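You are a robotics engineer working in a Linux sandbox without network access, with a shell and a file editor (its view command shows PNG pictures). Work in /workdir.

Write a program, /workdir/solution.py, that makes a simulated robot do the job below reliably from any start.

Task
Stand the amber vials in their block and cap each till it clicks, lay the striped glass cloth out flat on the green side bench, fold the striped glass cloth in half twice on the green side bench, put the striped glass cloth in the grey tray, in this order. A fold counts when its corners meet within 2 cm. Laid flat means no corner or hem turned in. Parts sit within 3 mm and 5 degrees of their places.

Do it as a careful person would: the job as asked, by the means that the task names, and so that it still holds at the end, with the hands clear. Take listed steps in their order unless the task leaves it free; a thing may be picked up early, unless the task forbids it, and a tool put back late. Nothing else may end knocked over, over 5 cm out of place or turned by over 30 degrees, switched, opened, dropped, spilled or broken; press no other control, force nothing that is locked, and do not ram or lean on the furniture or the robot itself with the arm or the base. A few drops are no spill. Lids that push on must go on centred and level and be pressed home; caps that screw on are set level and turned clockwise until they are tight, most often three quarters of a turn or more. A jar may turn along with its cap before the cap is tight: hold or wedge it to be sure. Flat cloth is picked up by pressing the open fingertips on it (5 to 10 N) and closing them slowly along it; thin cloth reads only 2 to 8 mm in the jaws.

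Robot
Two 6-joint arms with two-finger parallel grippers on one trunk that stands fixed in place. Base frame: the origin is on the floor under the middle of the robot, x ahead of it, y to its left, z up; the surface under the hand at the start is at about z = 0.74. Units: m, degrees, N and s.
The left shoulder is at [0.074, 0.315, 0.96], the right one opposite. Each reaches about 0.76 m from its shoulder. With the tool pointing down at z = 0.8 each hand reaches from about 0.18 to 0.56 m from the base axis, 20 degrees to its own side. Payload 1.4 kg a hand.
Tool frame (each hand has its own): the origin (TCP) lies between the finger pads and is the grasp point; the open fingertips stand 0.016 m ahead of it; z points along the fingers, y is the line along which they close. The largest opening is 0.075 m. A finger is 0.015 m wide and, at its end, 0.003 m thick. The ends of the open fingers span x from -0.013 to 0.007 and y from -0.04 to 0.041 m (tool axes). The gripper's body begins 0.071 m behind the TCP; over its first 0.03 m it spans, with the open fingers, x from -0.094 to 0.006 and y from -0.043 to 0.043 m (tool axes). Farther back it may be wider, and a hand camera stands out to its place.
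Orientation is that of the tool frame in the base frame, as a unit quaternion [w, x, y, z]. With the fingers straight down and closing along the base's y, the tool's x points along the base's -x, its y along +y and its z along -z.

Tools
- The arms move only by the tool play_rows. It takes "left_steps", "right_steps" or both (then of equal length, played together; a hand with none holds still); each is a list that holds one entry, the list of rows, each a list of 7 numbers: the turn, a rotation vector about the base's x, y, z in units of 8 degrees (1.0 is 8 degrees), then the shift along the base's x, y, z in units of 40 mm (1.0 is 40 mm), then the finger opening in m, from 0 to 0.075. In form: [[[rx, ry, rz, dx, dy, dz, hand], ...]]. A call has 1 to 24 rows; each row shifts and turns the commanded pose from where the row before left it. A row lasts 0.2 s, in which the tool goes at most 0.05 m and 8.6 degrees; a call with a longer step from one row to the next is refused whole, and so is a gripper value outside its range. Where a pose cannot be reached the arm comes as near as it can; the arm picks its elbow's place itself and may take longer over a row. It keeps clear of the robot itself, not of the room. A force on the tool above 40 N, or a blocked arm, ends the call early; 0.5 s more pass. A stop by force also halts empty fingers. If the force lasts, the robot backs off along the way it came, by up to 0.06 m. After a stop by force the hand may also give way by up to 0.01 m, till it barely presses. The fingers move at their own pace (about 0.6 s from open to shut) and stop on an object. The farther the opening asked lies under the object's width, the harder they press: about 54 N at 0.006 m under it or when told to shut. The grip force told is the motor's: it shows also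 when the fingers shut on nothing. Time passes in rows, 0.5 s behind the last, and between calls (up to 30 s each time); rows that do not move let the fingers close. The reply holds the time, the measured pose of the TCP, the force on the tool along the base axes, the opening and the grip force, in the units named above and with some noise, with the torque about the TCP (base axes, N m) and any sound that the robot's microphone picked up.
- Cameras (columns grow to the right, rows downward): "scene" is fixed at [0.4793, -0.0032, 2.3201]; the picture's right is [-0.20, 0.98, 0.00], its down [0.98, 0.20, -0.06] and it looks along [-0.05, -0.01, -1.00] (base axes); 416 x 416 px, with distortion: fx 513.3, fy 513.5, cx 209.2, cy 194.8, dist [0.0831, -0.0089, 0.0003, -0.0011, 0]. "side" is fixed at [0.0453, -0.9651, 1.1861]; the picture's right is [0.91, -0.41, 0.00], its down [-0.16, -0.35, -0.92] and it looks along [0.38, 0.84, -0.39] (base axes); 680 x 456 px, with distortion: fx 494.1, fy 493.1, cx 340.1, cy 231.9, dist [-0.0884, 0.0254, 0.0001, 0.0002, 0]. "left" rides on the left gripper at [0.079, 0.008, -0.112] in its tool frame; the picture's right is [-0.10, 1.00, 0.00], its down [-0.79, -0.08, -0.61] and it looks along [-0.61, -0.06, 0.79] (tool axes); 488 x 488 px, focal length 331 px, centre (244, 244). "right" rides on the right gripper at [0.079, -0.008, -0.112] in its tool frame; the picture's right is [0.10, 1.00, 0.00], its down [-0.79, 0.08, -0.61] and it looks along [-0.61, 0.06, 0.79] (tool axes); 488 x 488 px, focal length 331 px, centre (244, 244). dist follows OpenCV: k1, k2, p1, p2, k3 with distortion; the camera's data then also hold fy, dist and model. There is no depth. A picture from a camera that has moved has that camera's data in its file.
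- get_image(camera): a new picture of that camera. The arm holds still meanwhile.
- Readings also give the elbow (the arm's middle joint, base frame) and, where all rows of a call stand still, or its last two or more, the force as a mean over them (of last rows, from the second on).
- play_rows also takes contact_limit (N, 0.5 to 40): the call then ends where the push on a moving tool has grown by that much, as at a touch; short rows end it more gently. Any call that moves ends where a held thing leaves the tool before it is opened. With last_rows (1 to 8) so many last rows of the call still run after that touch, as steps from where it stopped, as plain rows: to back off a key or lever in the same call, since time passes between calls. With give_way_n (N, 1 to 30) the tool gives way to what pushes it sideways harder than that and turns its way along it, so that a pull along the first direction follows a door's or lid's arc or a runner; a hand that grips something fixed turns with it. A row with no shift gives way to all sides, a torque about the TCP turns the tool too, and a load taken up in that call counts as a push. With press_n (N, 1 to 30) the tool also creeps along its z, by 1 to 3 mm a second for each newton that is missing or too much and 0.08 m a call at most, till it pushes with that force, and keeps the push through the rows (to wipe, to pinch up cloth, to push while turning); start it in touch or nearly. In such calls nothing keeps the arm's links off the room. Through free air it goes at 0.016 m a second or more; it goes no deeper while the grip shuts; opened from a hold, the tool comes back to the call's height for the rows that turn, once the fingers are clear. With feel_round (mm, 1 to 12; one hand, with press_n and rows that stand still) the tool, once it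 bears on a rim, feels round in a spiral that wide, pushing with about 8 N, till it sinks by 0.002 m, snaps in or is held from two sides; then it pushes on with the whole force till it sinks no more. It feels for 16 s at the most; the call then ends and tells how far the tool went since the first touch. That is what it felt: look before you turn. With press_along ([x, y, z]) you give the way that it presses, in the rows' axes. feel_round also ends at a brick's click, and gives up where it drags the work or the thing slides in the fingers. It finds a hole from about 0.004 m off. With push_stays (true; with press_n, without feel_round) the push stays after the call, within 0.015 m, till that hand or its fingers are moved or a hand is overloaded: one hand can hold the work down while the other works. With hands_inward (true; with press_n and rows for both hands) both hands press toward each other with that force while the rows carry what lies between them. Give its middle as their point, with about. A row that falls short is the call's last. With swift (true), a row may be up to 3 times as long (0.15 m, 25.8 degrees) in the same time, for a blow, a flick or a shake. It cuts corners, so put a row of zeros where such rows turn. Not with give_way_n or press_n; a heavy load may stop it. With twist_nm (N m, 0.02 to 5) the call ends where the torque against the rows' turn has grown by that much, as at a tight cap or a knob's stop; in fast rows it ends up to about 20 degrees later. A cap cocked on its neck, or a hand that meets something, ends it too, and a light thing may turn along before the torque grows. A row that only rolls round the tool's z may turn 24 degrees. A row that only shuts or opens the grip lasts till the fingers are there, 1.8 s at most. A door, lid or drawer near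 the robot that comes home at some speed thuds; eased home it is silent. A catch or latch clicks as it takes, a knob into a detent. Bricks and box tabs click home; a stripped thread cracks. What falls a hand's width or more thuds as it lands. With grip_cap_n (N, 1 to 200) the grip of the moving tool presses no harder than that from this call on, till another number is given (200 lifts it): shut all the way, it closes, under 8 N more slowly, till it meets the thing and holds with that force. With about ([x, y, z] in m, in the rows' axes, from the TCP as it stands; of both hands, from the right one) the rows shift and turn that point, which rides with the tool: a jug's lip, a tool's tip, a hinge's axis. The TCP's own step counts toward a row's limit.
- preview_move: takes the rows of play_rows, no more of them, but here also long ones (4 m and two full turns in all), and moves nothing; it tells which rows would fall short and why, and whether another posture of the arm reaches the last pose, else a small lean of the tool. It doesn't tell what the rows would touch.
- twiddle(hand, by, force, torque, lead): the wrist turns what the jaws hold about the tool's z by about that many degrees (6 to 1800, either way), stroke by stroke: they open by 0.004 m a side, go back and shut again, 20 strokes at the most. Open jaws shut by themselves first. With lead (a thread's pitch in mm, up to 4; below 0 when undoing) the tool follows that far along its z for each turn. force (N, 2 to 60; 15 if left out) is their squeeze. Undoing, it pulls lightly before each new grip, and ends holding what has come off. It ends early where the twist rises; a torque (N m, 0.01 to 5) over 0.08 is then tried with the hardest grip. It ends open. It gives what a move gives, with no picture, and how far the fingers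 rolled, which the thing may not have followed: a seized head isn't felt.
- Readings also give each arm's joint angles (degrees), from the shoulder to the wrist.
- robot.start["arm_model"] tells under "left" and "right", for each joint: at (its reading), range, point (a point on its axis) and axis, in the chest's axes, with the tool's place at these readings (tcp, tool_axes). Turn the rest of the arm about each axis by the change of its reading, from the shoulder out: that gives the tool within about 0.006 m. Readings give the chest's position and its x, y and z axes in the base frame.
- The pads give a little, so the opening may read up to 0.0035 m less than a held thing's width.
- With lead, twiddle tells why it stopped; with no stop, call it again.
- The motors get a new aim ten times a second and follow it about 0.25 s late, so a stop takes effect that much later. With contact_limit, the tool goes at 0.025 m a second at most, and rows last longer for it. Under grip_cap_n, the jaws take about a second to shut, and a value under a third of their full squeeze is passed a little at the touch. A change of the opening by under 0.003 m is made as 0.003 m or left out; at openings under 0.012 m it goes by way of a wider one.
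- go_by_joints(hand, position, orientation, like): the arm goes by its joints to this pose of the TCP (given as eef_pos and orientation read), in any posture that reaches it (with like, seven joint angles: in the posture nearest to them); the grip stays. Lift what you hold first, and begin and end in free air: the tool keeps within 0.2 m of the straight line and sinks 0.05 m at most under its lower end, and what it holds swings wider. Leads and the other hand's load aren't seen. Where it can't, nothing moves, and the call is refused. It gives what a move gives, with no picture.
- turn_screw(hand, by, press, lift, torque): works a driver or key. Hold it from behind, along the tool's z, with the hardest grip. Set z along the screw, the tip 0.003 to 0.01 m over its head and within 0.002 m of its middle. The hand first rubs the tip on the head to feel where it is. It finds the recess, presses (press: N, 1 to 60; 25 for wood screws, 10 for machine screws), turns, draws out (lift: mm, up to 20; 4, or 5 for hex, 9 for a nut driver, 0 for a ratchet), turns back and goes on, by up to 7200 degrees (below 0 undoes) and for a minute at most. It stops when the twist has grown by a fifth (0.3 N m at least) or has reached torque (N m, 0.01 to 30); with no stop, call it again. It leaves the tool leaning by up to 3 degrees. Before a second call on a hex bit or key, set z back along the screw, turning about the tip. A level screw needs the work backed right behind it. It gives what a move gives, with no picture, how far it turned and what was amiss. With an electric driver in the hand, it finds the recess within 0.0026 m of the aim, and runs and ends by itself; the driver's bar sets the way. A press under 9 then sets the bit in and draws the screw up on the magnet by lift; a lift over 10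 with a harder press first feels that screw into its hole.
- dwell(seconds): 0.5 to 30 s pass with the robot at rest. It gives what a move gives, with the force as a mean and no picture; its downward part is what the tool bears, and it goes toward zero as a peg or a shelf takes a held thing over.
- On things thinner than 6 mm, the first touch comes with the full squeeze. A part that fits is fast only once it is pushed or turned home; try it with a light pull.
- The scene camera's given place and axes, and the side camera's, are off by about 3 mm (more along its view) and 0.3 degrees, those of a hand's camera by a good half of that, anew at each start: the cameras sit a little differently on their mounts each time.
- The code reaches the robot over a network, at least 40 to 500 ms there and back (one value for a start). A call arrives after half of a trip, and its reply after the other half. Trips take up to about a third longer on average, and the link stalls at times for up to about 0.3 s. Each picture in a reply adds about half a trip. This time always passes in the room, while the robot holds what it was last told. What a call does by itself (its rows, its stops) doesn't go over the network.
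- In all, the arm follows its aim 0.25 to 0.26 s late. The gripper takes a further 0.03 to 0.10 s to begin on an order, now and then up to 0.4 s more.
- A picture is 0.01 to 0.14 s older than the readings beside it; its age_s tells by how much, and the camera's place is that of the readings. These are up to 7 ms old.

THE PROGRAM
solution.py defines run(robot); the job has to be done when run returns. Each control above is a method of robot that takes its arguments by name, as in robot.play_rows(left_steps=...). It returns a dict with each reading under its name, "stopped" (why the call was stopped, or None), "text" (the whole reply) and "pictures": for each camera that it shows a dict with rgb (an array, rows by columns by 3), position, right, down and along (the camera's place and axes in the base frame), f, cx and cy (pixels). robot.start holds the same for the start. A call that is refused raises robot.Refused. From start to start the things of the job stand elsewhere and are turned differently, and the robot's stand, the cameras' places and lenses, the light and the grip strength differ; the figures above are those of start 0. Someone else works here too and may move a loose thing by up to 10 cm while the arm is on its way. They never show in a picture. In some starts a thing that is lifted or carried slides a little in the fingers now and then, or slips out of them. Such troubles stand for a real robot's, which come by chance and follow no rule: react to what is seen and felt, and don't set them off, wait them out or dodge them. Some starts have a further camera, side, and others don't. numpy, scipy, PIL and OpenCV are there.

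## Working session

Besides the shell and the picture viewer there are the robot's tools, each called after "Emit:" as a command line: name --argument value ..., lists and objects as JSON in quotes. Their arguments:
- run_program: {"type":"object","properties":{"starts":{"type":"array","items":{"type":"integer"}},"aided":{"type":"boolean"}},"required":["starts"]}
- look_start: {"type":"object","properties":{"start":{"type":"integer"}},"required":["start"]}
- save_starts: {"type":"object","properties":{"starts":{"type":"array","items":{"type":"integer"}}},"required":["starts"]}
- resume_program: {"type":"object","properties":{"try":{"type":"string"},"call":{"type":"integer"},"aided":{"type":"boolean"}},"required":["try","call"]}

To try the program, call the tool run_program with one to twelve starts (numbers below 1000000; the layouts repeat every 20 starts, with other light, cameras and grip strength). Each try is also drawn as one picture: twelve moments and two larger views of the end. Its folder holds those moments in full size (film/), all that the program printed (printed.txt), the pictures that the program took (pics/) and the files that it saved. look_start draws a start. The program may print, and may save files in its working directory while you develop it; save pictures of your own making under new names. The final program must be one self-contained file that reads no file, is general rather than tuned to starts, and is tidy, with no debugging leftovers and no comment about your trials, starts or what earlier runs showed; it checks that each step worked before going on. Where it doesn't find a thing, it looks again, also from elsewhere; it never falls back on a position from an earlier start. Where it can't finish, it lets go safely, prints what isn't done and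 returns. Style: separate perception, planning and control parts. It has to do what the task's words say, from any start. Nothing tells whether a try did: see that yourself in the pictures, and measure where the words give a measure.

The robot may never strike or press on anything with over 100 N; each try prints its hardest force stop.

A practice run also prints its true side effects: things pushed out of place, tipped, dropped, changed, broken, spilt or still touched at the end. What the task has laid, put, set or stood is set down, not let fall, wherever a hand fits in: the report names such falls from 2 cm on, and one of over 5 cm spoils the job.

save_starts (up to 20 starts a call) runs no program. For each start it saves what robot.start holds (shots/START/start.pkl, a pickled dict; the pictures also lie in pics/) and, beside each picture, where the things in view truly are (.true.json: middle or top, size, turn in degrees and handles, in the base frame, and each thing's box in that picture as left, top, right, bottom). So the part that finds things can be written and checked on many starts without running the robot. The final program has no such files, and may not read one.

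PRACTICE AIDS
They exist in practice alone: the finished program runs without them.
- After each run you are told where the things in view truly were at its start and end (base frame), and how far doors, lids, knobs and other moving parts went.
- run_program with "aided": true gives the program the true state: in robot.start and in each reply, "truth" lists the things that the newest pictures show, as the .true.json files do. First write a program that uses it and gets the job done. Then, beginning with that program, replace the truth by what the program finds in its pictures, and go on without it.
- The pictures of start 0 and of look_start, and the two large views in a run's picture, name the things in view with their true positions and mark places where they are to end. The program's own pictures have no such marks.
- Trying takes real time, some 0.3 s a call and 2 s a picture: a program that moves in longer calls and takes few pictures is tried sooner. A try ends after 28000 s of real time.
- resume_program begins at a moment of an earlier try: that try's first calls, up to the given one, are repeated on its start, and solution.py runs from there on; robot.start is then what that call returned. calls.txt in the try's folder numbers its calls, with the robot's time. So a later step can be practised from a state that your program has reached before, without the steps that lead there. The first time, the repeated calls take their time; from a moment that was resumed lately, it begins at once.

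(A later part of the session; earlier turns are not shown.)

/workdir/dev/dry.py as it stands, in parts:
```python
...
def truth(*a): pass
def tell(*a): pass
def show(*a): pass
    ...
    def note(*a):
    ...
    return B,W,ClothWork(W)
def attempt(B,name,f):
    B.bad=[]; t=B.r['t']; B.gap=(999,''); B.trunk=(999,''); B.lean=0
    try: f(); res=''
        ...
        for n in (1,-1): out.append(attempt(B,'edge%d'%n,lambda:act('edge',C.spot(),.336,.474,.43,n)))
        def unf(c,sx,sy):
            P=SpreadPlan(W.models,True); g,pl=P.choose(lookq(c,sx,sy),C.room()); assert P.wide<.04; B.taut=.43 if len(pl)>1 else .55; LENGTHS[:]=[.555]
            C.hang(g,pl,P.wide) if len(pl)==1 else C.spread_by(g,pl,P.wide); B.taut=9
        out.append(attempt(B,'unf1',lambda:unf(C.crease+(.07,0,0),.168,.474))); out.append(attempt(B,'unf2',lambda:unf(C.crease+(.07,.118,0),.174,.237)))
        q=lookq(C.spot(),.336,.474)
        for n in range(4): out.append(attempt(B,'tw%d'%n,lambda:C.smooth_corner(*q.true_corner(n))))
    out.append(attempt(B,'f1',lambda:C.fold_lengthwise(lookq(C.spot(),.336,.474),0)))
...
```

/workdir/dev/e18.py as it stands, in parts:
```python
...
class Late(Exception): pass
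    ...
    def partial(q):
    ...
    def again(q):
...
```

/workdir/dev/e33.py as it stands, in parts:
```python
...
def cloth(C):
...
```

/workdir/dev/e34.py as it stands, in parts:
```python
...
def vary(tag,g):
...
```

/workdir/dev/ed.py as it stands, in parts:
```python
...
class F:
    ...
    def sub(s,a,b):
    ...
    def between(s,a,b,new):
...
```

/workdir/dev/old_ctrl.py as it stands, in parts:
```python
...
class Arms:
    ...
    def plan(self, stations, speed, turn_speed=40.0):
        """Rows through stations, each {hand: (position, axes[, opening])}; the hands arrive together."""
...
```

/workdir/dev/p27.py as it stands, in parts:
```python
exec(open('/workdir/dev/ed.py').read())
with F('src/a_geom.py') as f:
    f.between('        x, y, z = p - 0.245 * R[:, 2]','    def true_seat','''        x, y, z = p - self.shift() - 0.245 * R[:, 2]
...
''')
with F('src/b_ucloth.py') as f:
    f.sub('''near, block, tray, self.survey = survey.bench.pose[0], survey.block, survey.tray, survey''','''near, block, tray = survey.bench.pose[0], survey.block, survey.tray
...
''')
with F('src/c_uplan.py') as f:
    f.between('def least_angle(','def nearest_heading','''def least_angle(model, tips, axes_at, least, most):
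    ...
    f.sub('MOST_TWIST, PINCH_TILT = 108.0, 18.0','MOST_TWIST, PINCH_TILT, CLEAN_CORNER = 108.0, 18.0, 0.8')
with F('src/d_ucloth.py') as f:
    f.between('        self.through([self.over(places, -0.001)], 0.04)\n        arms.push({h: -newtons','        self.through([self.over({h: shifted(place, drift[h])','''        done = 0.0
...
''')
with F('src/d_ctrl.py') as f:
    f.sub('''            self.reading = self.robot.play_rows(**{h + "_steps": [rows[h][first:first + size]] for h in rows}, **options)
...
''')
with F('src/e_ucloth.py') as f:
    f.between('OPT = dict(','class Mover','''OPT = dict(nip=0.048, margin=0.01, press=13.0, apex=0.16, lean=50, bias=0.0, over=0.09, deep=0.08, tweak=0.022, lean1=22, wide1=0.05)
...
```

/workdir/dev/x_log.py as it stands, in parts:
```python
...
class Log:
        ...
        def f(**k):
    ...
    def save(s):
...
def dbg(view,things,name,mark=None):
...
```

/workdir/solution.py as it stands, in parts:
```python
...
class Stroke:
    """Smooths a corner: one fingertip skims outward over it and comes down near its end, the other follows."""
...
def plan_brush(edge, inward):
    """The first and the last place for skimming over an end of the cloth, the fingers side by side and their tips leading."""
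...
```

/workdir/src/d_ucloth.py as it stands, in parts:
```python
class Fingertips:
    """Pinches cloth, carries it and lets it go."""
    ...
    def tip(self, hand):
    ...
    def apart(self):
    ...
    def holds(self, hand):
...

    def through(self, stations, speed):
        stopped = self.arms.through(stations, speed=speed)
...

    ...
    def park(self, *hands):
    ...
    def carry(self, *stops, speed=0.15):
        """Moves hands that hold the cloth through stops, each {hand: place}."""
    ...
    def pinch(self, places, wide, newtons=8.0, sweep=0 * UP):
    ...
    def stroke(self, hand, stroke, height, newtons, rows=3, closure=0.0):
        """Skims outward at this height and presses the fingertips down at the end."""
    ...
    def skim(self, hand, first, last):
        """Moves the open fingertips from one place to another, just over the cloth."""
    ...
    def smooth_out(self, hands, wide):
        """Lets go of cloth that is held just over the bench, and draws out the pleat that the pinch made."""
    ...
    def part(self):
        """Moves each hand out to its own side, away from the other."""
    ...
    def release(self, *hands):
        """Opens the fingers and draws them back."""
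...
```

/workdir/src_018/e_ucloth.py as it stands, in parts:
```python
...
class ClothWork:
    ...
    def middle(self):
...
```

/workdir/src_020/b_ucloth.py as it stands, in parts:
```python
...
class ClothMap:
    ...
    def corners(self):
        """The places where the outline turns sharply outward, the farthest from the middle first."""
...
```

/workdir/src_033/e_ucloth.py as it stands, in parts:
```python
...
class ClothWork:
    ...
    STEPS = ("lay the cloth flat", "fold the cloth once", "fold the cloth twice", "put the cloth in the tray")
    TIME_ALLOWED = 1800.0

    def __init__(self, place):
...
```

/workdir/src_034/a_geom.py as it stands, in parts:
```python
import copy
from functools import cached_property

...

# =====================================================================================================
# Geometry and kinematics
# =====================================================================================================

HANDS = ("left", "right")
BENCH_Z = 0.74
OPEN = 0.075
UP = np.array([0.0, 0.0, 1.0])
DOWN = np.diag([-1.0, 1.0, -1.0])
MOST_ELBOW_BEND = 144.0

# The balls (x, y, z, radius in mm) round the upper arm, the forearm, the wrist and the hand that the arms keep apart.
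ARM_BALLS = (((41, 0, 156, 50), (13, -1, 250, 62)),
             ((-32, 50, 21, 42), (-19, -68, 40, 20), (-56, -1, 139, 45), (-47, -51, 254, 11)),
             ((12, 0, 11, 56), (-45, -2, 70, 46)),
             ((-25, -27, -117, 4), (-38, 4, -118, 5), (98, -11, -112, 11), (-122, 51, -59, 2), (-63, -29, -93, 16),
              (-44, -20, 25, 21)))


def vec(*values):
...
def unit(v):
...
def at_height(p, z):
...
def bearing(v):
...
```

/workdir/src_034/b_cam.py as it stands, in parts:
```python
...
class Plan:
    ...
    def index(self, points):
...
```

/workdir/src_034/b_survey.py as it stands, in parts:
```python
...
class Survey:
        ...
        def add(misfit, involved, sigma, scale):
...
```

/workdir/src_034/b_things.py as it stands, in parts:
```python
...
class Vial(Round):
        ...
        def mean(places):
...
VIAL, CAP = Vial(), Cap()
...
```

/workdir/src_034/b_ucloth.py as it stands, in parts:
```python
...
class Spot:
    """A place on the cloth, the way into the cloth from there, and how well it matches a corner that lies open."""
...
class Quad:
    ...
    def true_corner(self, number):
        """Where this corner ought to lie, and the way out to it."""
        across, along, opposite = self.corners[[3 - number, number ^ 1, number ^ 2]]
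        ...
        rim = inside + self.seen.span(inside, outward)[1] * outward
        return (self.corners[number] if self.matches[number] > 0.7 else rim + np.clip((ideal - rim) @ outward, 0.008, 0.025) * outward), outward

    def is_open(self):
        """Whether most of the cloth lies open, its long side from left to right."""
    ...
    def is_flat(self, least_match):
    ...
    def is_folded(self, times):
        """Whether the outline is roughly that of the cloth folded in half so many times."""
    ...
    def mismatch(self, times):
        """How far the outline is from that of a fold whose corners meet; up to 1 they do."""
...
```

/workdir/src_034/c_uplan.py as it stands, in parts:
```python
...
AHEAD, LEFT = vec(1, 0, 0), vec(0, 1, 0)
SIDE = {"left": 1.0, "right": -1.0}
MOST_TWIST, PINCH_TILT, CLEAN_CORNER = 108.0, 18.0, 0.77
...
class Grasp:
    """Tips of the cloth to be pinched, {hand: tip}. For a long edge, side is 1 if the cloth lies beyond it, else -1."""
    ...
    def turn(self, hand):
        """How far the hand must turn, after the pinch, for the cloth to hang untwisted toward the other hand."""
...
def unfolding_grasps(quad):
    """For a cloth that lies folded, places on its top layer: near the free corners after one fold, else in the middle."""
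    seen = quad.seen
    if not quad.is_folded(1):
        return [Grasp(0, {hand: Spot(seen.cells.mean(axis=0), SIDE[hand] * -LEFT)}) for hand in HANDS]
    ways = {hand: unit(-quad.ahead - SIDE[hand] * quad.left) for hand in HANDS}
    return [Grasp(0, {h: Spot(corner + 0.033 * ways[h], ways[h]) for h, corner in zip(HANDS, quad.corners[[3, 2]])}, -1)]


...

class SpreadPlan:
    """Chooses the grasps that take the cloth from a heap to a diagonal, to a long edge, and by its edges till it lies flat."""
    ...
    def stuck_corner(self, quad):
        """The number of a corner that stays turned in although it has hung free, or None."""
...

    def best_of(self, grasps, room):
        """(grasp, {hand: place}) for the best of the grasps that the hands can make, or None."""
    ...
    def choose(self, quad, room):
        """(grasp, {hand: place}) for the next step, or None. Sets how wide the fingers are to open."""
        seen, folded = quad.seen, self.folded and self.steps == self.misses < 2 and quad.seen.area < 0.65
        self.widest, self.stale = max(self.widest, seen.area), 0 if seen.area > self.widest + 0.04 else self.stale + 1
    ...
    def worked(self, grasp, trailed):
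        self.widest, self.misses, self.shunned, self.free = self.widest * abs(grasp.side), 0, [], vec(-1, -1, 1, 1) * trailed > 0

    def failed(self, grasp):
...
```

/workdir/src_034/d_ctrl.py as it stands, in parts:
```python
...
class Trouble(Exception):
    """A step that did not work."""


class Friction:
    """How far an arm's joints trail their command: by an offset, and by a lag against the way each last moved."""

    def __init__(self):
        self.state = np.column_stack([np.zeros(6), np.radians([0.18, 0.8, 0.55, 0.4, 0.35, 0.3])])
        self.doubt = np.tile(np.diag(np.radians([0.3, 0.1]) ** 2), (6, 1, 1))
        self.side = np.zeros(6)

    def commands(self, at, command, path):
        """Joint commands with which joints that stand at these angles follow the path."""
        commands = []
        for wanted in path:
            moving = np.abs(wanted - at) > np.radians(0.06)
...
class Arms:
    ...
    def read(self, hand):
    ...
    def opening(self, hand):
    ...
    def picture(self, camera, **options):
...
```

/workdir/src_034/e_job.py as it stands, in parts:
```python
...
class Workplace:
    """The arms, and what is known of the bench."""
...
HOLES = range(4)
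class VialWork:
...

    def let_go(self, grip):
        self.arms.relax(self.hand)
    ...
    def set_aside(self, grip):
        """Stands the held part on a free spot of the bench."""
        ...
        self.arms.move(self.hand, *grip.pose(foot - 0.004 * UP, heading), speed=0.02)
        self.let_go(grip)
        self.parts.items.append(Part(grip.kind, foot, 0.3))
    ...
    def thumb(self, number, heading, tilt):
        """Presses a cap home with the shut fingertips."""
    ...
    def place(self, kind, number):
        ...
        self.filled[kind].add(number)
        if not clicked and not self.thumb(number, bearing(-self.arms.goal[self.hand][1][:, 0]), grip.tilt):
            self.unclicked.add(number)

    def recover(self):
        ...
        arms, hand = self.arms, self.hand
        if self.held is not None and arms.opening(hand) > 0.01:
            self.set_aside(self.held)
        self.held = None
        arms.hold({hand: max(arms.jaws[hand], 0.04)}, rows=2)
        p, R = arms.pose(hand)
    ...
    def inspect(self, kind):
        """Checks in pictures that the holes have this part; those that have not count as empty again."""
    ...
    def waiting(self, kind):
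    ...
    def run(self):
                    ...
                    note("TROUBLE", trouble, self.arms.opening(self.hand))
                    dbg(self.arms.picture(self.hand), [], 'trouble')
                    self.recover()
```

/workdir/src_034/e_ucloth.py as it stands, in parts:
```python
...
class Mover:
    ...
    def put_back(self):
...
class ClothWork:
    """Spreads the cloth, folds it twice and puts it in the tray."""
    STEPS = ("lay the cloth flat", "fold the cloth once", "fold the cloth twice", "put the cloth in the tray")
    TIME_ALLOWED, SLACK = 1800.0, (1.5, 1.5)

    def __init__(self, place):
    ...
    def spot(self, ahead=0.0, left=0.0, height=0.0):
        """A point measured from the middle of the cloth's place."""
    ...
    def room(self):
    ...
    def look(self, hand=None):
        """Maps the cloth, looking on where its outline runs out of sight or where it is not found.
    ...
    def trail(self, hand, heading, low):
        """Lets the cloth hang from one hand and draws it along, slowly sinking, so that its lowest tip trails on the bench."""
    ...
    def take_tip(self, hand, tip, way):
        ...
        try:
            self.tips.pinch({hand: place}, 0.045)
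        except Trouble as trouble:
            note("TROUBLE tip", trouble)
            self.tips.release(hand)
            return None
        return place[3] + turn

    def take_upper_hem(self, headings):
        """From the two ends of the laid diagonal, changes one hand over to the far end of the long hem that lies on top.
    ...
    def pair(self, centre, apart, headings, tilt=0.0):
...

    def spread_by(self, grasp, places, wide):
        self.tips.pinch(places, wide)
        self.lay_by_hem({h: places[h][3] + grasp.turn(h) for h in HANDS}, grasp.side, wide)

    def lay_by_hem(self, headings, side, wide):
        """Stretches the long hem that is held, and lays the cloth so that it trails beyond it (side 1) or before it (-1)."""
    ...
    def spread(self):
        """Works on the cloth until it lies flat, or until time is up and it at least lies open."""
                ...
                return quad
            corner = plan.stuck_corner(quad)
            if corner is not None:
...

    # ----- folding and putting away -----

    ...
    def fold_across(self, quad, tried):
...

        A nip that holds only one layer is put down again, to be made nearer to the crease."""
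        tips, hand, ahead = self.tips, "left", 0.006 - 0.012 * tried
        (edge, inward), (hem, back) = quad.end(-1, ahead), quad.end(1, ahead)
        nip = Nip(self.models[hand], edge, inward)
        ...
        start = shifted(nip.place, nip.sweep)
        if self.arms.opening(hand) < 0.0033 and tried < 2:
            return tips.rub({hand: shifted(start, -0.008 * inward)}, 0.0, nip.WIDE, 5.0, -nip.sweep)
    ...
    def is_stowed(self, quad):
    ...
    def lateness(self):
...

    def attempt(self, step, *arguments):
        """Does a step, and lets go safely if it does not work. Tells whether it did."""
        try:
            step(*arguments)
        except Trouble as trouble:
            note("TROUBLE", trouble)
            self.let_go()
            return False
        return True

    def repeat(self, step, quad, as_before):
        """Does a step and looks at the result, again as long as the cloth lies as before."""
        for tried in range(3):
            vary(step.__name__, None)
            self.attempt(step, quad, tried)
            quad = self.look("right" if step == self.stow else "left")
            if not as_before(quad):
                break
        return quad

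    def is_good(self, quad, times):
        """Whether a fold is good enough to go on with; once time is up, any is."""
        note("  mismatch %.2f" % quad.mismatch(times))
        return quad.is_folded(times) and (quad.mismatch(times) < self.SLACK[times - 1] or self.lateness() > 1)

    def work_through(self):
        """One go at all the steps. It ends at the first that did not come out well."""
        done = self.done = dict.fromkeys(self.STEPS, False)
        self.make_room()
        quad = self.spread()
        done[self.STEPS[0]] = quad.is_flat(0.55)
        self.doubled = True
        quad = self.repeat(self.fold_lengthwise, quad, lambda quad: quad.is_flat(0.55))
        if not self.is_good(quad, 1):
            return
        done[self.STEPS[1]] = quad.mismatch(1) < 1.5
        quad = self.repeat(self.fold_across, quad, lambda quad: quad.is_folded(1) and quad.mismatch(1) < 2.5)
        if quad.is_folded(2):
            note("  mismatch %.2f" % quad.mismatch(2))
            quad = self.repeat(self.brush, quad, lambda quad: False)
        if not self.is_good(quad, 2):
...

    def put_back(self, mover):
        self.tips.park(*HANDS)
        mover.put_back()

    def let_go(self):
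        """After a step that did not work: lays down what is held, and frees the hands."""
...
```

```bash
cd /workdir; cp -r src src_037; cat > /tmp/ed1.py <<'EOF'
exec(open('/workdir/dev/ed.py').read())
with F('src/b_ucloth.py') as f:
    f.sub('''        """Where this corner ought to lie, and the way out to it."""''','''        """Where this corner ought to lie, the way out to it, and by how much the outline falls short of it."""''')
    f.sub('''        return (self.corners[number] if self.matches[number] > 0.7 else rim + np.clip((ideal - rim) @ outward, 0.008, 0.025) * outward), outward
''','''        short_by = (ideal - rim) @ outward
        return self.corners[number] if self.matches[number] > 0.7 else rim + max(short_by, 0.008) * outward, outward, short_by
''')
with F('src/c_uplan.py') as f:
    f.sub('''    """For a cloth that lies folded, places on its top layer: near the free corners after one fold, else in the middle."""
    seen = quad.seen
    if not quad.is_folded(1):
        return [Grasp(0, {hand: Spot(seen.cells.mean(axis=0), SIDE[hand] * -LEFT)}) for hand in HANDS]
    ways = {hand: unit(-quad.ahead - SIDE[hand] * quad.left) for hand in HANDS}
    return [Grasp(0, {h: Spot(corner + 0.033 * ways[h], ways[h]) for h, corner in zip(HANDS, quad.corners[[3, 2]])}, -1)]
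''','''    """For a cloth that lies folded, places on its top layer: near the free corners after one fold, in the middle after two."""
    if quad.is_folded(1):
        ways = {hand: unit(-quad.ahead - SIDE[hand] * quad.left) for hand in HANDS}
        return [Grasp(0, {h: Spot(corner + 0.033 * ways[h], ways[h]) for h, corner in zip(HANDS, quad.corners[[3, 2]])}, -1)]
    if quad.is_folded(2) and not quad.seen.in_tray:
        return [Grasp(0, {hand: Spot(quad.centre, SIDE[hand] * -LEFT)}) for hand in HANDS]
    return []
''')
    s=open('src/c_uplan.py').read()
    a=s.index('class SpreadPlan:'); b=s.index('    def best_of(self, grasps, room):')
    f.sub(s[a:b],'''def trailing_corners(side):
    """Which of a Quad's corners trail freely when the cloth is laid beyond the hands (1) or before them (-1)."""
    return vec(-1, -1, 1, 1) * side > 0


class SpreadPlan:
    """Chooses the grasps that take the cloth from a heap to a diagonal, to a long edge, and by its edges till it lies flat."""

    def __init__(self, models, folded):
        self.models, self.folded, self.shunned, self.wide = models, folded, [], None
        self.widest, self.stale, self.misses, self.steps, self.open_looks = 0.0, 0, 0, 0, 0
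        self.stuck, self.stroked = trailing_corners(0), False

    def is_done(self, quad):
        """Whether the cloth lies flat. The longer it has been worked on, the less sharply its corners need show.

        A corner that is turned in although it has trailed freely counts as stuck."""
        self.open_looks += quad.is_open()
        least_match = np.interp(self.open_looks, (2, 9), (CLEAN_CORNER, 0.55))
        self.stuck &= (quad.matches < least_match) & quad.is_open()
        return quad.is_flat(least_match)

    def corner_to_stroke(self, quad):
        """(point, way out) for a stuck corner of which only the very tip is turned in, once after each laying; else None."""
        if self.stroked or not self.stuck.any() or np.sort(quad.matches)[1] < 0.55:
            return None
        self.stroked = True
        point, outward, short_by = quad.true_corner(int(quad.matches.argmin()))
        return (point, outward) if short_by < 0.016 else None

    def side_to_lay(self, grasp):
        """The side on which the cloth is to trail: as it lay, but turned over if that would leave a corner stuck."""
        return -grasp.side if (self.stuck & trailing_corners(grasp.side)).any() else grasp.side

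''')
    f.sub('''        self.widest, self.misses, self.shunned, self.free = self.widest * abs(grasp.side), 0, [], vec(-1, -1, 1, 1) * trailed > 0
''','''        if not grasp.side or trailed != grasp.side:
            self.widest, self.stuck = 0.0, trailing_corners(0)
        self.misses, self.shunned, self.stroked = 0, [], False
        self.stuck |= trailing_corners(trailed)
''')
    f.sub("self.folded and self.steps == self.misses < 2 and quad.seen.area < 0.65","self.folded and self.steps == self.misses < 2")
with F('src/e_ucloth.py') as f:
    f.sub('''    def spread_by(self, grasp, places, wide):
        self.tips.pinch(places, wide)
        self.lay_by_hem({h: places[h][3] + grasp.turn(h) for h in HANDS}, grasp.side, wide)
''','''    def spread_by(self, grasp, places, wide, side):
        self.tips.pinch(places, wide)
        self.lay_by_hem({h: places[h][3] + grasp.turn(h) for h in HANDS}, side, wide)
''')
    s=open('src/e_ucloth.py').read()
    a=s.index('            corner = plan.stuck_corner(quad)'); b=s.index('    # ----- folding and putting away -----')
    f.sub(s[a:b],'''            corner = plan.corner_to_stroke(quad)
            if corner is not None:
                vary("iron", np.round(corner[0], 3))
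                self.attempt(self.smooth_corner, *corner)
                continue
            choice = plan.choose(quad, self.room())
            if choice is None or self.lateness() > 1.15:
                raise Trouble("the cloth could not be laid flat")
            (grasp, places), self.trailed = choice, 0
            vary("flip" if plan.side_to_lay(grasp) != grasp.side else "edge" if grasp.side else "hang", grasp)
            step = partial(self.spread_by, side=plan.side_to_lay(grasp)) if grasp.side else self.hang
            if self.attempt(step, grasp, places, plan.wide):
                plan.worked(grasp, self.trailed)
            else:
                plan.failed(grasp)
            if quad.seen.in_tray:
                self.attempt(self.make_room)

''')
    f.sub('''        A nip that holds only one layer is put down again, to be made nearer to the crease."""
        tips, hand, ahead = self.tips, "left", 0.006 - 0.012 * tried
''','''        A nip that is not as thick as two flat layers is put down again."""
        tips, hand, ahead = self.tips, "left", 0.006 if tried % 2 == 0 else -0.004
''')
    f.sub("if self.arms.opening(hand) < 0.0033 and tried < 2:","if not 0.0033 - 0.0001 * tried < self.arms.opening(hand) < 0.0068 + 0.0004 * tried:")
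    a=s.index('    def attempt(self, step, *arguments):'); b=s.index('    def put_back(self, mover):\n        self.tips.park')
    f.sub(s[a:b],'''    def attempt(self, step, *arguments):
        """Does a step, and lets go safely if it does not work. Tells whether it did."""
        return attempt(self.let_go, step, *arguments)

    def repeat(self, step, quad, as_before, tries=3):
        """Does a step and looks at the result, again as long as the cloth lies as before."""
        for tried in range(tries):
            vary(step.__name__, None)
            self.attempt(step, quad, tried)
            quad = self.look("right" if step == self.stow else "left")
            if not as_before(quad):
                break
        return quad

    def is_good(self, quad, times, slack):
        """Whether a fold is good enough to go on with. The less time there is to do it again, the more will do."""
        note("  mismatch %.2f" % quad.mismatch(times))
        return quad.is_folded(times) and quad.mismatch(times) * (1 - self.lateness() ** 4) < slack

    def work_through(self):
        """One go at all the steps. It ends at the first that did not come out well, and tells whether there was none."""
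        self.done.update(dict.fromkeys(self.STEPS, False))
        flat, once, twice, stowed = self.STEPS
        self.attempt(self.make_room)
        quad = self.spread()
        self.done[flat], self.doubled = quad.is_flat(0.55), True
        quad = self.repeat(self.fold_lengthwise, quad, lambda quad: quad.is_flat(0.55))
        if not self.is_good(quad, 1, 1.35):
            return False
        self.done[once] = quad.mismatch(1) < 1.5
        quad = self.repeat(self.fold_across, quad, lambda quad: quad.is_folded(1), 5)
        if quad.is_folded(2):
            note("  mismatch %.2f" % quad.mismatch(2))
            quad = self.repeat(self.brush, quad, lambda quad: False)
        if not self.is_good(quad, 2, 1.3):
            return False
        self.done[twice] = quad.mismatch(2) < 1.5
        quad = self.repeat(self.stow, quad, lambda quad: quad.is_folded(2) and not self.is_stowed(quad))
        self.done[twice] &= quad.mismatch(2) < 2
        self.done[stowed] = self.is_stowed(quad)
        return self.done[stowed] and self.is_good(quad, 2, 2.0)

    def run(self):
        for _ in range(12):
            vary("cycle", None)
            try:
                if self.work_through():
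                    break
            except Exception as trouble:
                report(trouble)
                self.let_go()
            if self.lateness() > 1:
                break
        for mover in (self.tray, self.block):
            self.done["put the %s back" % mover.name] = any(self.attempt(self.put_back, mover) for _ in range(2))

''')
    f.sub("    TIME_ALLOWED, SLACK = 1800.0, (1.5, 1.5)\n","    TIME_ALLOWED = 1800.0\n")
with F('src/a_geom.py') as f:
    f.sub("from functools import cached_property","from functools import cached_property, partial")
EOF
python3 /tmp/ed1.py; cat dev/ed.py; grep -n "def Room\|class Room" -A22 src/c_plan.py | head -60
```

```text
# tiny editing helpers
class F:
    def __init__(s,p): s.p='/workdir/'+p; s.s=open(s.p).read()
    def sub(s,a,b):
        assert s.s.count(a)>=1,a
        s.s=s.s.replace(a,b); return s
    def between(s,a,b,new):
        i=s.s.index(a); j=s.s.index(b,i) if b else len(s.s); s.s=s.s[:i]+new+s.s[j:]; return s
    def __enter__(s): return s
    def __exit__(s,t,*a):
        if t is None: open(s.p,'w').write(s.s)
68:class Room:
69-    """What a hand must keep clear of: posts (x, y, radius, top) on the bench, and the wall behind it."""
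70-
71-    def __init__(self, posts, survey):
72-        self.posts, self.wall = np.array(posts, float).reshape(-1, 4), survey.bench.pose[0] + BENCH_DEPTH
73-        self.on_bench = lambda spot: survey.ends[0] + 0.06 < spot[1] < survey.ends[1] - 0.06
74-
75-    def clearance(self, points):
76-        beside = np.linalg.norm(points[:, None, :2] - self.posts[:, :2], axis=2) - self.posts[:, 2]
77-        return min(np.maximum(beside, 2 * (points[:, 2:] - self.posts[:, 3])).min(initial=1.0), self.wall - points[:, 0].max())
78-
79-
80-class Grip:
81-    """How an upright part is held: the tool's tilt, and the part's foot in the tool's axes."""
82-
83-    def __init__(self, kind, tilt):
84-        sine, cosine = np.sin(np.radians(tilt)), np.cos(np.radians(tilt))
85-        point = vec(-0.002, 0, 0.007) if kind is VIAL else vec(0.0005, 0, 0.0105)
86-        height = 0.035 if kind is VIAL else 0.002 + 0.0055 * cosine + 0.0065 * abs(sine)
87-        self.kind, self.tilt, self.foot = kind, tilt, point + height * vec(sine, 0, cosine)
88-        self.wide, self.loose = 2 * kind.radius + 0.016, 2 * kind.radius + 0.007
89-
90-    def pose(self, foot, heading):
```

```bash
cd /workdir; cat > /tmp/ed2.py <<'EOF'
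exec(open('/workdir/dev/ed.py').read())
with F('src/d_ctrl.py') as f:
    f.sub('''    """A step that did not work."""

''','''    """A step that did not work."""


def attempt(step, *arguments, recover=None):
    """Does a step and tells whether it worked. If it did not, says why and recovers."""
    try:
        return step(*arguments) is not False
    except Exception as trouble:
        print("A step did not work:", trouble)
        note("TROUBLE", trouble if isinstance(trouble, Trouble) else "CRASH " + __import__("traceback").format_exc())
        if recover is not None:
            attempt(recover)
        return False

''')
with F('src/e_job.py') as f:
    f.sub('''        if self.held is not None and arms.opening(hand) > 0.01:
            self.set_aside(self.held)
        self.held = None
''','''        dbg(self.arms.picture(self.hand), [], 'trouble')
        for _ in range(3):
            if self.held is not None and arms.opening(hand) > 0.01:
                attempt(self.set_aside, self.held)
        self.held = None
''')
    f.between("    def run(self):\n        for kind in (VIAL, CAP):",None,'''    def fill_next(self, kind):
        self.place(kind, self.waiting(kind)[0])
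        if not self.waiting(kind):
            self.inspect(kind)

    def run(self):
        for kind in (VIAL, CAP):
            for _ in range(18):
                if self.waiting(kind):
                    attempt(self.fill_next, kind, recover=self.recover)

    def undone(self):
        counts = len(HOLES) - len(self.filled[VIAL]), len(HOLES) - len(self.filled[CAP] - self.unclicked)
        return [text % count for text, count in zip(("stand %d of the vials", "cap %d of the vials till they click"), counts) if count]
''')
    f.sub('''        if not clicked and not self.thumb(number, bearing(-self.arms.goal[self.hand][1][:, 0]), grip.tilt):
            self.unclicked.add(number)
''','''        self.unclicked.discard(number)
        if not clicked and not self.thumb(number, bearing(-self.arms.goal[self.hand][1][:, 0]), grip.tilt):
            self.unclicked.add(number)
''')
    f.sub("def let_go(self, grip):","def release(self, grip):").sub("self.let_go(grip)","self.release(grip)")
with F('src/e_ucloth.py') as f:
    f.sub("return attempt(self.let_go, step, *arguments)","return attempt(step, *arguments, recover=self.recover)")
    f.between('''            try:
                if self.work_through():''','''        for mover in (self.tray, self.block):''','''            if self.attempt(self.work_through) or self.lateness() > 1:
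                break
''')
    f.sub('''    def put_back(self, mover):
        self.tips.park(*HANDS)
        mover.put_back()
''','''    def put_back(self, mover):
        self.tips.park(*HANDS)
        mover.put_back()

    def undone(self):
        return [step for step, is_done in self.done.items() if not is_done]
''')
    f.between('''    def let_go(self):''',None,'''    def lay_aside(self):
        """Lays down whatever the hands hold of the cloth."""
        tips = self.tips
        holders = [hand for hand in HANDS if tips.holds(hand)]
        if holders and max(tips.tip(hand)[2] for hand in holders) < BENCH_Z + 0.05:
            tips.smooth_out(tips.shut_hands(), 0.05)
        elif len(holders) == 1:
            end, _ = self.trail(holders[0], -90 * SIDE[holders[0]], 0.34)
            tips.carry({holders[0]: vec(*at_height(end, BENCH_Z + 0.012), *tips.angles[holders[0]])})
        elif holders:
            tips.carry(*[self.pair(self.spot(ahead, 0, height), max(tips.apart() - 0.02, 0.24), dict.fromkeys(HANDS, 0.0))
                         for ahead, height in ((-0.07, 0.35), (0.1, 0.015))])

    def recover(self):
        """After a step that did not work: lays down what is held, and frees the hands."""
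        if self.tips.apart() < 0.26:
            self.tips.part()
        attempt(self.lay_aside)
        if self.tips.shut_hands():
            self.tips.release(*self.tips.shut_hands())
''')
    f.sub('''        try:
            self.tips.pinch({hand: place}, 0.045)
        except Trouble as trouble:
            note("TROUBLE tip", trouble)
            self.tips.release(hand)
            return None
        return place[3] + turn
''','''        return place[3] + turn if attempt(self.tips.pinch, {hand: place}, 0.045, recover=partial(self.tips.release, hand)) else None
''')
with F('src/d_ucloth.py') as f:
    f.sub('''    def through(self, stations, speed):''','''    def shut_hands(self):
        return [hand for hand in HANDS if self.arms.jaws[hand] == 0]

    def through(self, stations, speed):''')
open('/workdir/src/f_main.py','w').write('''

# =====================================================================================================
# The whole job
# =====================================================================================================

def run(robot):
    place = Workplace(robot)
    if not attempt(place.calibrate):
        print("Not done: the whole job.")
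        return
    undone = []
    for kind_of_work in (VialWork, ClothWork):
        work = kind_of_work(place)
        attempt(work.run, recover=work.recover)
        undone += work.undone()
    attempt(Fingertips(place.arms).park, *HANDS)
    print("Not done: %s." % "; ".join(undone) if undone else "All is done.")
''')
EOF
python3 /tmp/ed2.py
cat > dev/mk.sh <<'EOF'
#!/bin/bash
# mk.sh exp: builds solution.py for an experiment
cd /workdir
cat src/a_geom.py src/b_cam.py src/b_survey.py src/b_things.py $(ls src/b_u*.py src/[c-f]_*.py 2>/dev/null) > solution.py
echo "real_run=run" >> solution.py
cat dev/x_log.py dev/$1.py >> solution.py
python3 -m py_compile solution.py
EOF
cat > dev/e38.py <<'EOF'
import traceback
class Late(BaseException): pass
def now(): return [l[2]['t'] for l in _R[0].log if l[2].get('t') is not None][-1]
def vary(tag,g):
    real=time.time()-_R[0].t0; _R[0].save() if tag=='cycle' else 0
    if real>(2700 if tag in ('cycle','hang') else 2800 if tag in('edge','flip','iron','fold_lengthwise') else 2950): raise Late()
    if tag=='cycle': return note('CYCLE',now())
    if tag in ('fold_lengthwise','fold_across','brush','stow'): return note({'fold_across':'FOLD 2','brush':'BRUSH','stow':'STOW'}.get(tag,'FOLD 1'))
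    if tag=='iron': return note('IRON',g)
    note('V',tag,dict(side=int(g.side),merit=round(float(g.merit),1),m=[round(float(t.match),2) for t in g.tips.values()]))
def tell_quad(q): note('Q %.2f'%q.seen.area,np.round(q.sides*1e3),np.round(q.matches,2),'%.0f %.0f'%(q.bulge*1e3,q.dent*1e3),'flat' if q.is_flat(.8) else '')
def brush(self,quad,tried):
    hand='left'; tell('B0')
    self.tips.skim(hand,*plan_brush(*quad.end(1,0.015))); tell('B1')
    self.tips.skim(hand,*plan_brush(*quad.end(1,0.03))); tell('B2')
    outward=unit(quad.ahead+quad.left); s=Stroke(self.models[hand],self.room(),quad.corners[3]-.008*outward,outward)
    if s.place is not None: self.tips.stroke(hand,s,.014,5,rows=1); tell('B3')
ClothWork.brush=brush
def go(R):
    try: real_run(R); note('ENDED',now())
    except Late: note('LATE',now())
    truth('END',None)
EOF
sed -i 's/C.hang(\*ch,.045) if kind==.hang. else C.spread_by(\*ch,.045)/C.hang(*ch,.045) if kind=="hang" else C.spread_by(*ch,.045,side*(-1 if kind=="flip" else 1))/; s/C.spread_by(g,pl,P.wide);/C.spread_by(g,pl,P.wide,g.side);/; s/^def attempt(B,name,f)/def attempt_(B,name,f)/; s/attempt(B,/attempt_(B,/g; s/attempt__/attempt_/g; s/C.smooth_corner(\*q.true_corner(n))/C.smooth_corner(*q.true_corner(n)[:2])/' dev/dry.py
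sed -i "s/^        def unf(c,sx,sy):/        for n in (1,-1): out.append(attempt_(B,'flip%d'%n,lambda:act('flip',C.spot(),.336,.474,.43,n)))\n&/" dev/dry.py
cat dev/rp.py | head -20; bash dev/mk.sh e38; time python3 dev/dry.py 18 8 2>&1 | cut -c1-1800
```

```text
# replay helpers: W,R = replayed(rundir) gives a calibrated Workplace; R.view(n) gives the picture of call n
exec(open('/workdir/dev/lib.py').read())
for _f in sorted(glob.glob('/workdir/src/[a-e]_*.py')): exec(compile(open(_f).read(),_f,'exec'))
import time
QUIET=[not os.environ.get("V")]
def note(*a):
    if not QUIET[0]: print(*a)
def dbg(*a,**k): pass
def truth_near(p): return ''
class Fake:
    class Refused(Exception): pass
    def __init__(s,d):
        s.d=d; s.L,P=loadpics(d); s.n=0; s.last={}; s.truths={}
        for i,c,p,last,t in P: s.L[i][2]['pictures'][c]=p; s.last[i]=last; s.truths[i]=t
        s.start=s.L[0][2]
    def __getattr__(s,name):
        def f(**k):
            if name=='go_by_joints' and s.L[s.n+1][0]!=name: return s.L[s.n][2]
            s.n+=1; assert s.L[s.n][0]==name,(s.n,name,s.L[s.n][0]); return s.L[s.n][2]
        return f
18 edge 0.29 mid 0.02  room 33s g352 t258 l20 | hang 115s g52 t219 l94 | hang 112s g53 t218 l94 | edge1 44s g174 t307 l69 | edge-1 44s g181 t218 l32 | flip1 43s g174 t215 l32 | flip-1 44s g181 t307 l69 | unf1 50s g141 t218 l37 | unf2 122s g17 t148@/find186/view132:2/3 l94 | tw0 15s g268 t338 l16 | tw1 16s g411 t323 l8 | tw2 15s g421 t325 l28 | tw3 18s g467 t406 l28 | f1 33s g217 t263 l33 | f2 35s g191 t211 l84 | brush 19s g192 t210 l58 | stow 52s g192 t205 l58 | lookt 18s g389 t290 l24 | room2 19s g388 t296 l5 | unf3 17s g218 t307 l16   File "/workdir/dev/dry.py", line 111, in <lambda>
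    if not os.environ.get('FOLDS'): out.append(attempt_(B,'unf3',lambda:unf(at_height(W.survey.tray.pose,BENCH_Z),.237,.174)))
                                                                        ~~~^^^^^^^^^^^^^^^^^^^^^^^^^^^^^^^^^^^^^^^^^^^^^^^^^
  File "/workdir/dev/dry.py", line 94, in unf
    P=SpreadPlan(W.models,True); g,pl=P.choose(lookq(c,sx,sy),C.room()); assert P.wide<.04; B.taut=.43 if len(pl)>1 else .55; LENGTHS[:]=[.555]
                                                                                ^^^^^^^^^^
AssertionError
| back 28s g452 t401 l21 
8 edge 0.19 mid 0.02  room 34s g352 t258 l20 | hang 120s g57 t185@9/trai179/lay169:6/7 l91 | hang 120s g57 t185@9/trai179/lay169:6/7 l91 | edge1 45s g166 t272 l64 | edge-1 43s g174 t222 l23 | flip1 42s g166 t219 l26 | flip-1 44s g175 t272 l63 | unf1 42s g141 t222 l23 | unf2 122s g30 t94@/find186/view132:2/3 l91 | tw0 15s g267 t325 l12 | tw1 15s g406 t291 l7 | tw2 15s g419 t293 l18 | tw3 17s g459 t407 l18 | f1 33s g213 t251 l29 | f2 35s g176 t189@look146/view132:6/7 l84 | brush 19s g176 t188@look146/view132:6/7 l57 | stow 53s g176 t188@look146/view132:6/7 l58 | lookt 18s g392 t234 l24 | room2 18s g376 t258 l7 | unf3 17s g213 t272 l12   File "/workdir/dev/dry.py", line 111, in <lambda>
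    if not os.environ.get('FOLDS'): out.append(attempt_(B,'unf3',lambda:unf(at_height(W.survey.tray.pose,BENCH_Z),.237,.174)))
                                                                        ~~~^^^^^^^^^^^^^^^^^^^^^^^^^^^^^^^^^^^^^^^^^^^^^^^^^
  File "/workdir/dev/dry.py", line 94, in unf
    P=SpreadPlan(W.models,True); g,pl=P.choose(lookq(c,sx,sy),C.room()); assert P.wide<.04; B.taut=.43 if len(pl)>1 else .55; LENGTHS[:]=[.555]
                                                                                ^^^^^^^^^^
AssertionError
| back 30s g359 t348 l21 
real	0m29.209s
user	0m28.476s
sys	0m1.278s
```

```bash
cd /workdir; cat > /tmp/ed3.py <<'EOF'
exec(open('/workdir/dev/ed.py').read())
with F('src/d_ctrl.py') as f:
    f.sub('''    """Does a step and tells whether it worked. If it did not, says why and recovers."""
    try:
        return step(*arguments) is not False
''','''    """Does a step and tells whether it worked, by its own verdict if it gives one. If it breaks off, says why and recovers."""
    try:
        verdict = step(*arguments)
        return verdict is None or bool(verdict)
''')
EOF
python3 /tmp/ed3.py; grep -n "let_go\|SLACK" src/*; bash dev/mk.sh e38; python3 - <<'EOF'
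# undefined-name check
import ast,builtins,symtable
src=open('/workdir/solution.py').read(); t=symtable.symtable(src,'s','exec'); top={s.get_name() for s in t.get_symbols() if s.is_assigned() or s.is_imported() or s.is_namespace()}
def walk(t):
    for s in t.get_symbols():
        if s.is_global() and s.is_referenced() and s.get_name() not in top and not hasattr(builtins,s.get_name()): print('undefined',s.get_name(),t.get_name())
    for c in t.get_children(): walk(c)
walk(t)
EOF
sed -n '/def attempt(self/,/def lay_aside/p' src/e_ucloth.py; cp -r src src_038
```

```text
undefined sight_of_tip hanging
    def attempt(self, step, *arguments):
        """Does a step, and lets go safely if it does not work. Tells whether it did."""
        return attempt(step, *arguments, recover=self.recover)

    def repeat(self, step, quad, as_before, tries=3):
        """Does a step and looks at the result, again as long as the cloth lies as before."""
        for tried in range(tries):
            vary(step.__name__, None)
            self.attempt(step, quad, tried)
            quad = self.look("right" if step == self.stow else "left")
            if not as_before(quad):
                break
        return quad

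    def is_good(self, quad, times, slack):
        """Whether a fold is good enough to go on with. The less time there is to do it again, the more will do."""
        note("  mismatch %.2f" % quad.mismatch(times))
        return quad.is_folded(times) and quad.mismatch(times) * (1 - self.lateness() ** 4) < slack

    def work_through(self):
        """One go at all the steps. It ends at the first that did not come out well, and tells whether there was none."""
        self.done.update(dict.fromkeys(self.STEPS, False))
        flat, once, twice, stowed = self.STEPS
        self.attempt(self.make_room)
        quad = self.spread()
        self.done[flat], self.doubled = quad.is_flat(0.55), True
        quad = self.repeat(self.fold_lengthwise, quad, lambda quad: quad.is_flat(0.55))
        if not self.is_good(quad, 1, 1.35):
            return False
        self.done[once] = quad.mismatch(1) < 1.5
        quad = self.repeat(self.fold_across, quad, lambda quad: quad.is_folded(1), 5)
        if quad.is_folded(2):
            note("  mismatch %.2f" % quad.mismatch(2))
            quad = self.repeat(self.brush, quad, lambda quad: False)
        if not self.is_good(quad, 2, 1.3):
            return False
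        self.done[twice] = quad.mismatch(2) < 1.5
        quad = self.repeat(self.stow, quad, lambda quad: quad.is_folded(2) and not self.is_stowed(quad))
        self.done[twice] &= quad.mismatch(2) < 2
        self.done[stowed] = self.is_stowed(quad)
        return self.done[stowed] and self.is_good(quad, 2, 2.0)

    def run(self):
        for _ in range(12):
            vary("cycle", None)
            if self.attempt(self.work_through) or self.lateness() > 1:
                break
        for mover in (self.tray, self.block):
            self.done["put the %s back" % mover.name] = any(self.attempt(self.put_back, mover) for _ in range(2))

    def put_back(self, mover):
        self.tips.park(*HANDS)
        mover.put_back()

    def undone(self):
        return [step for step, is_done in self.done.items() if not is_done]

    def lay_aside(self):
```

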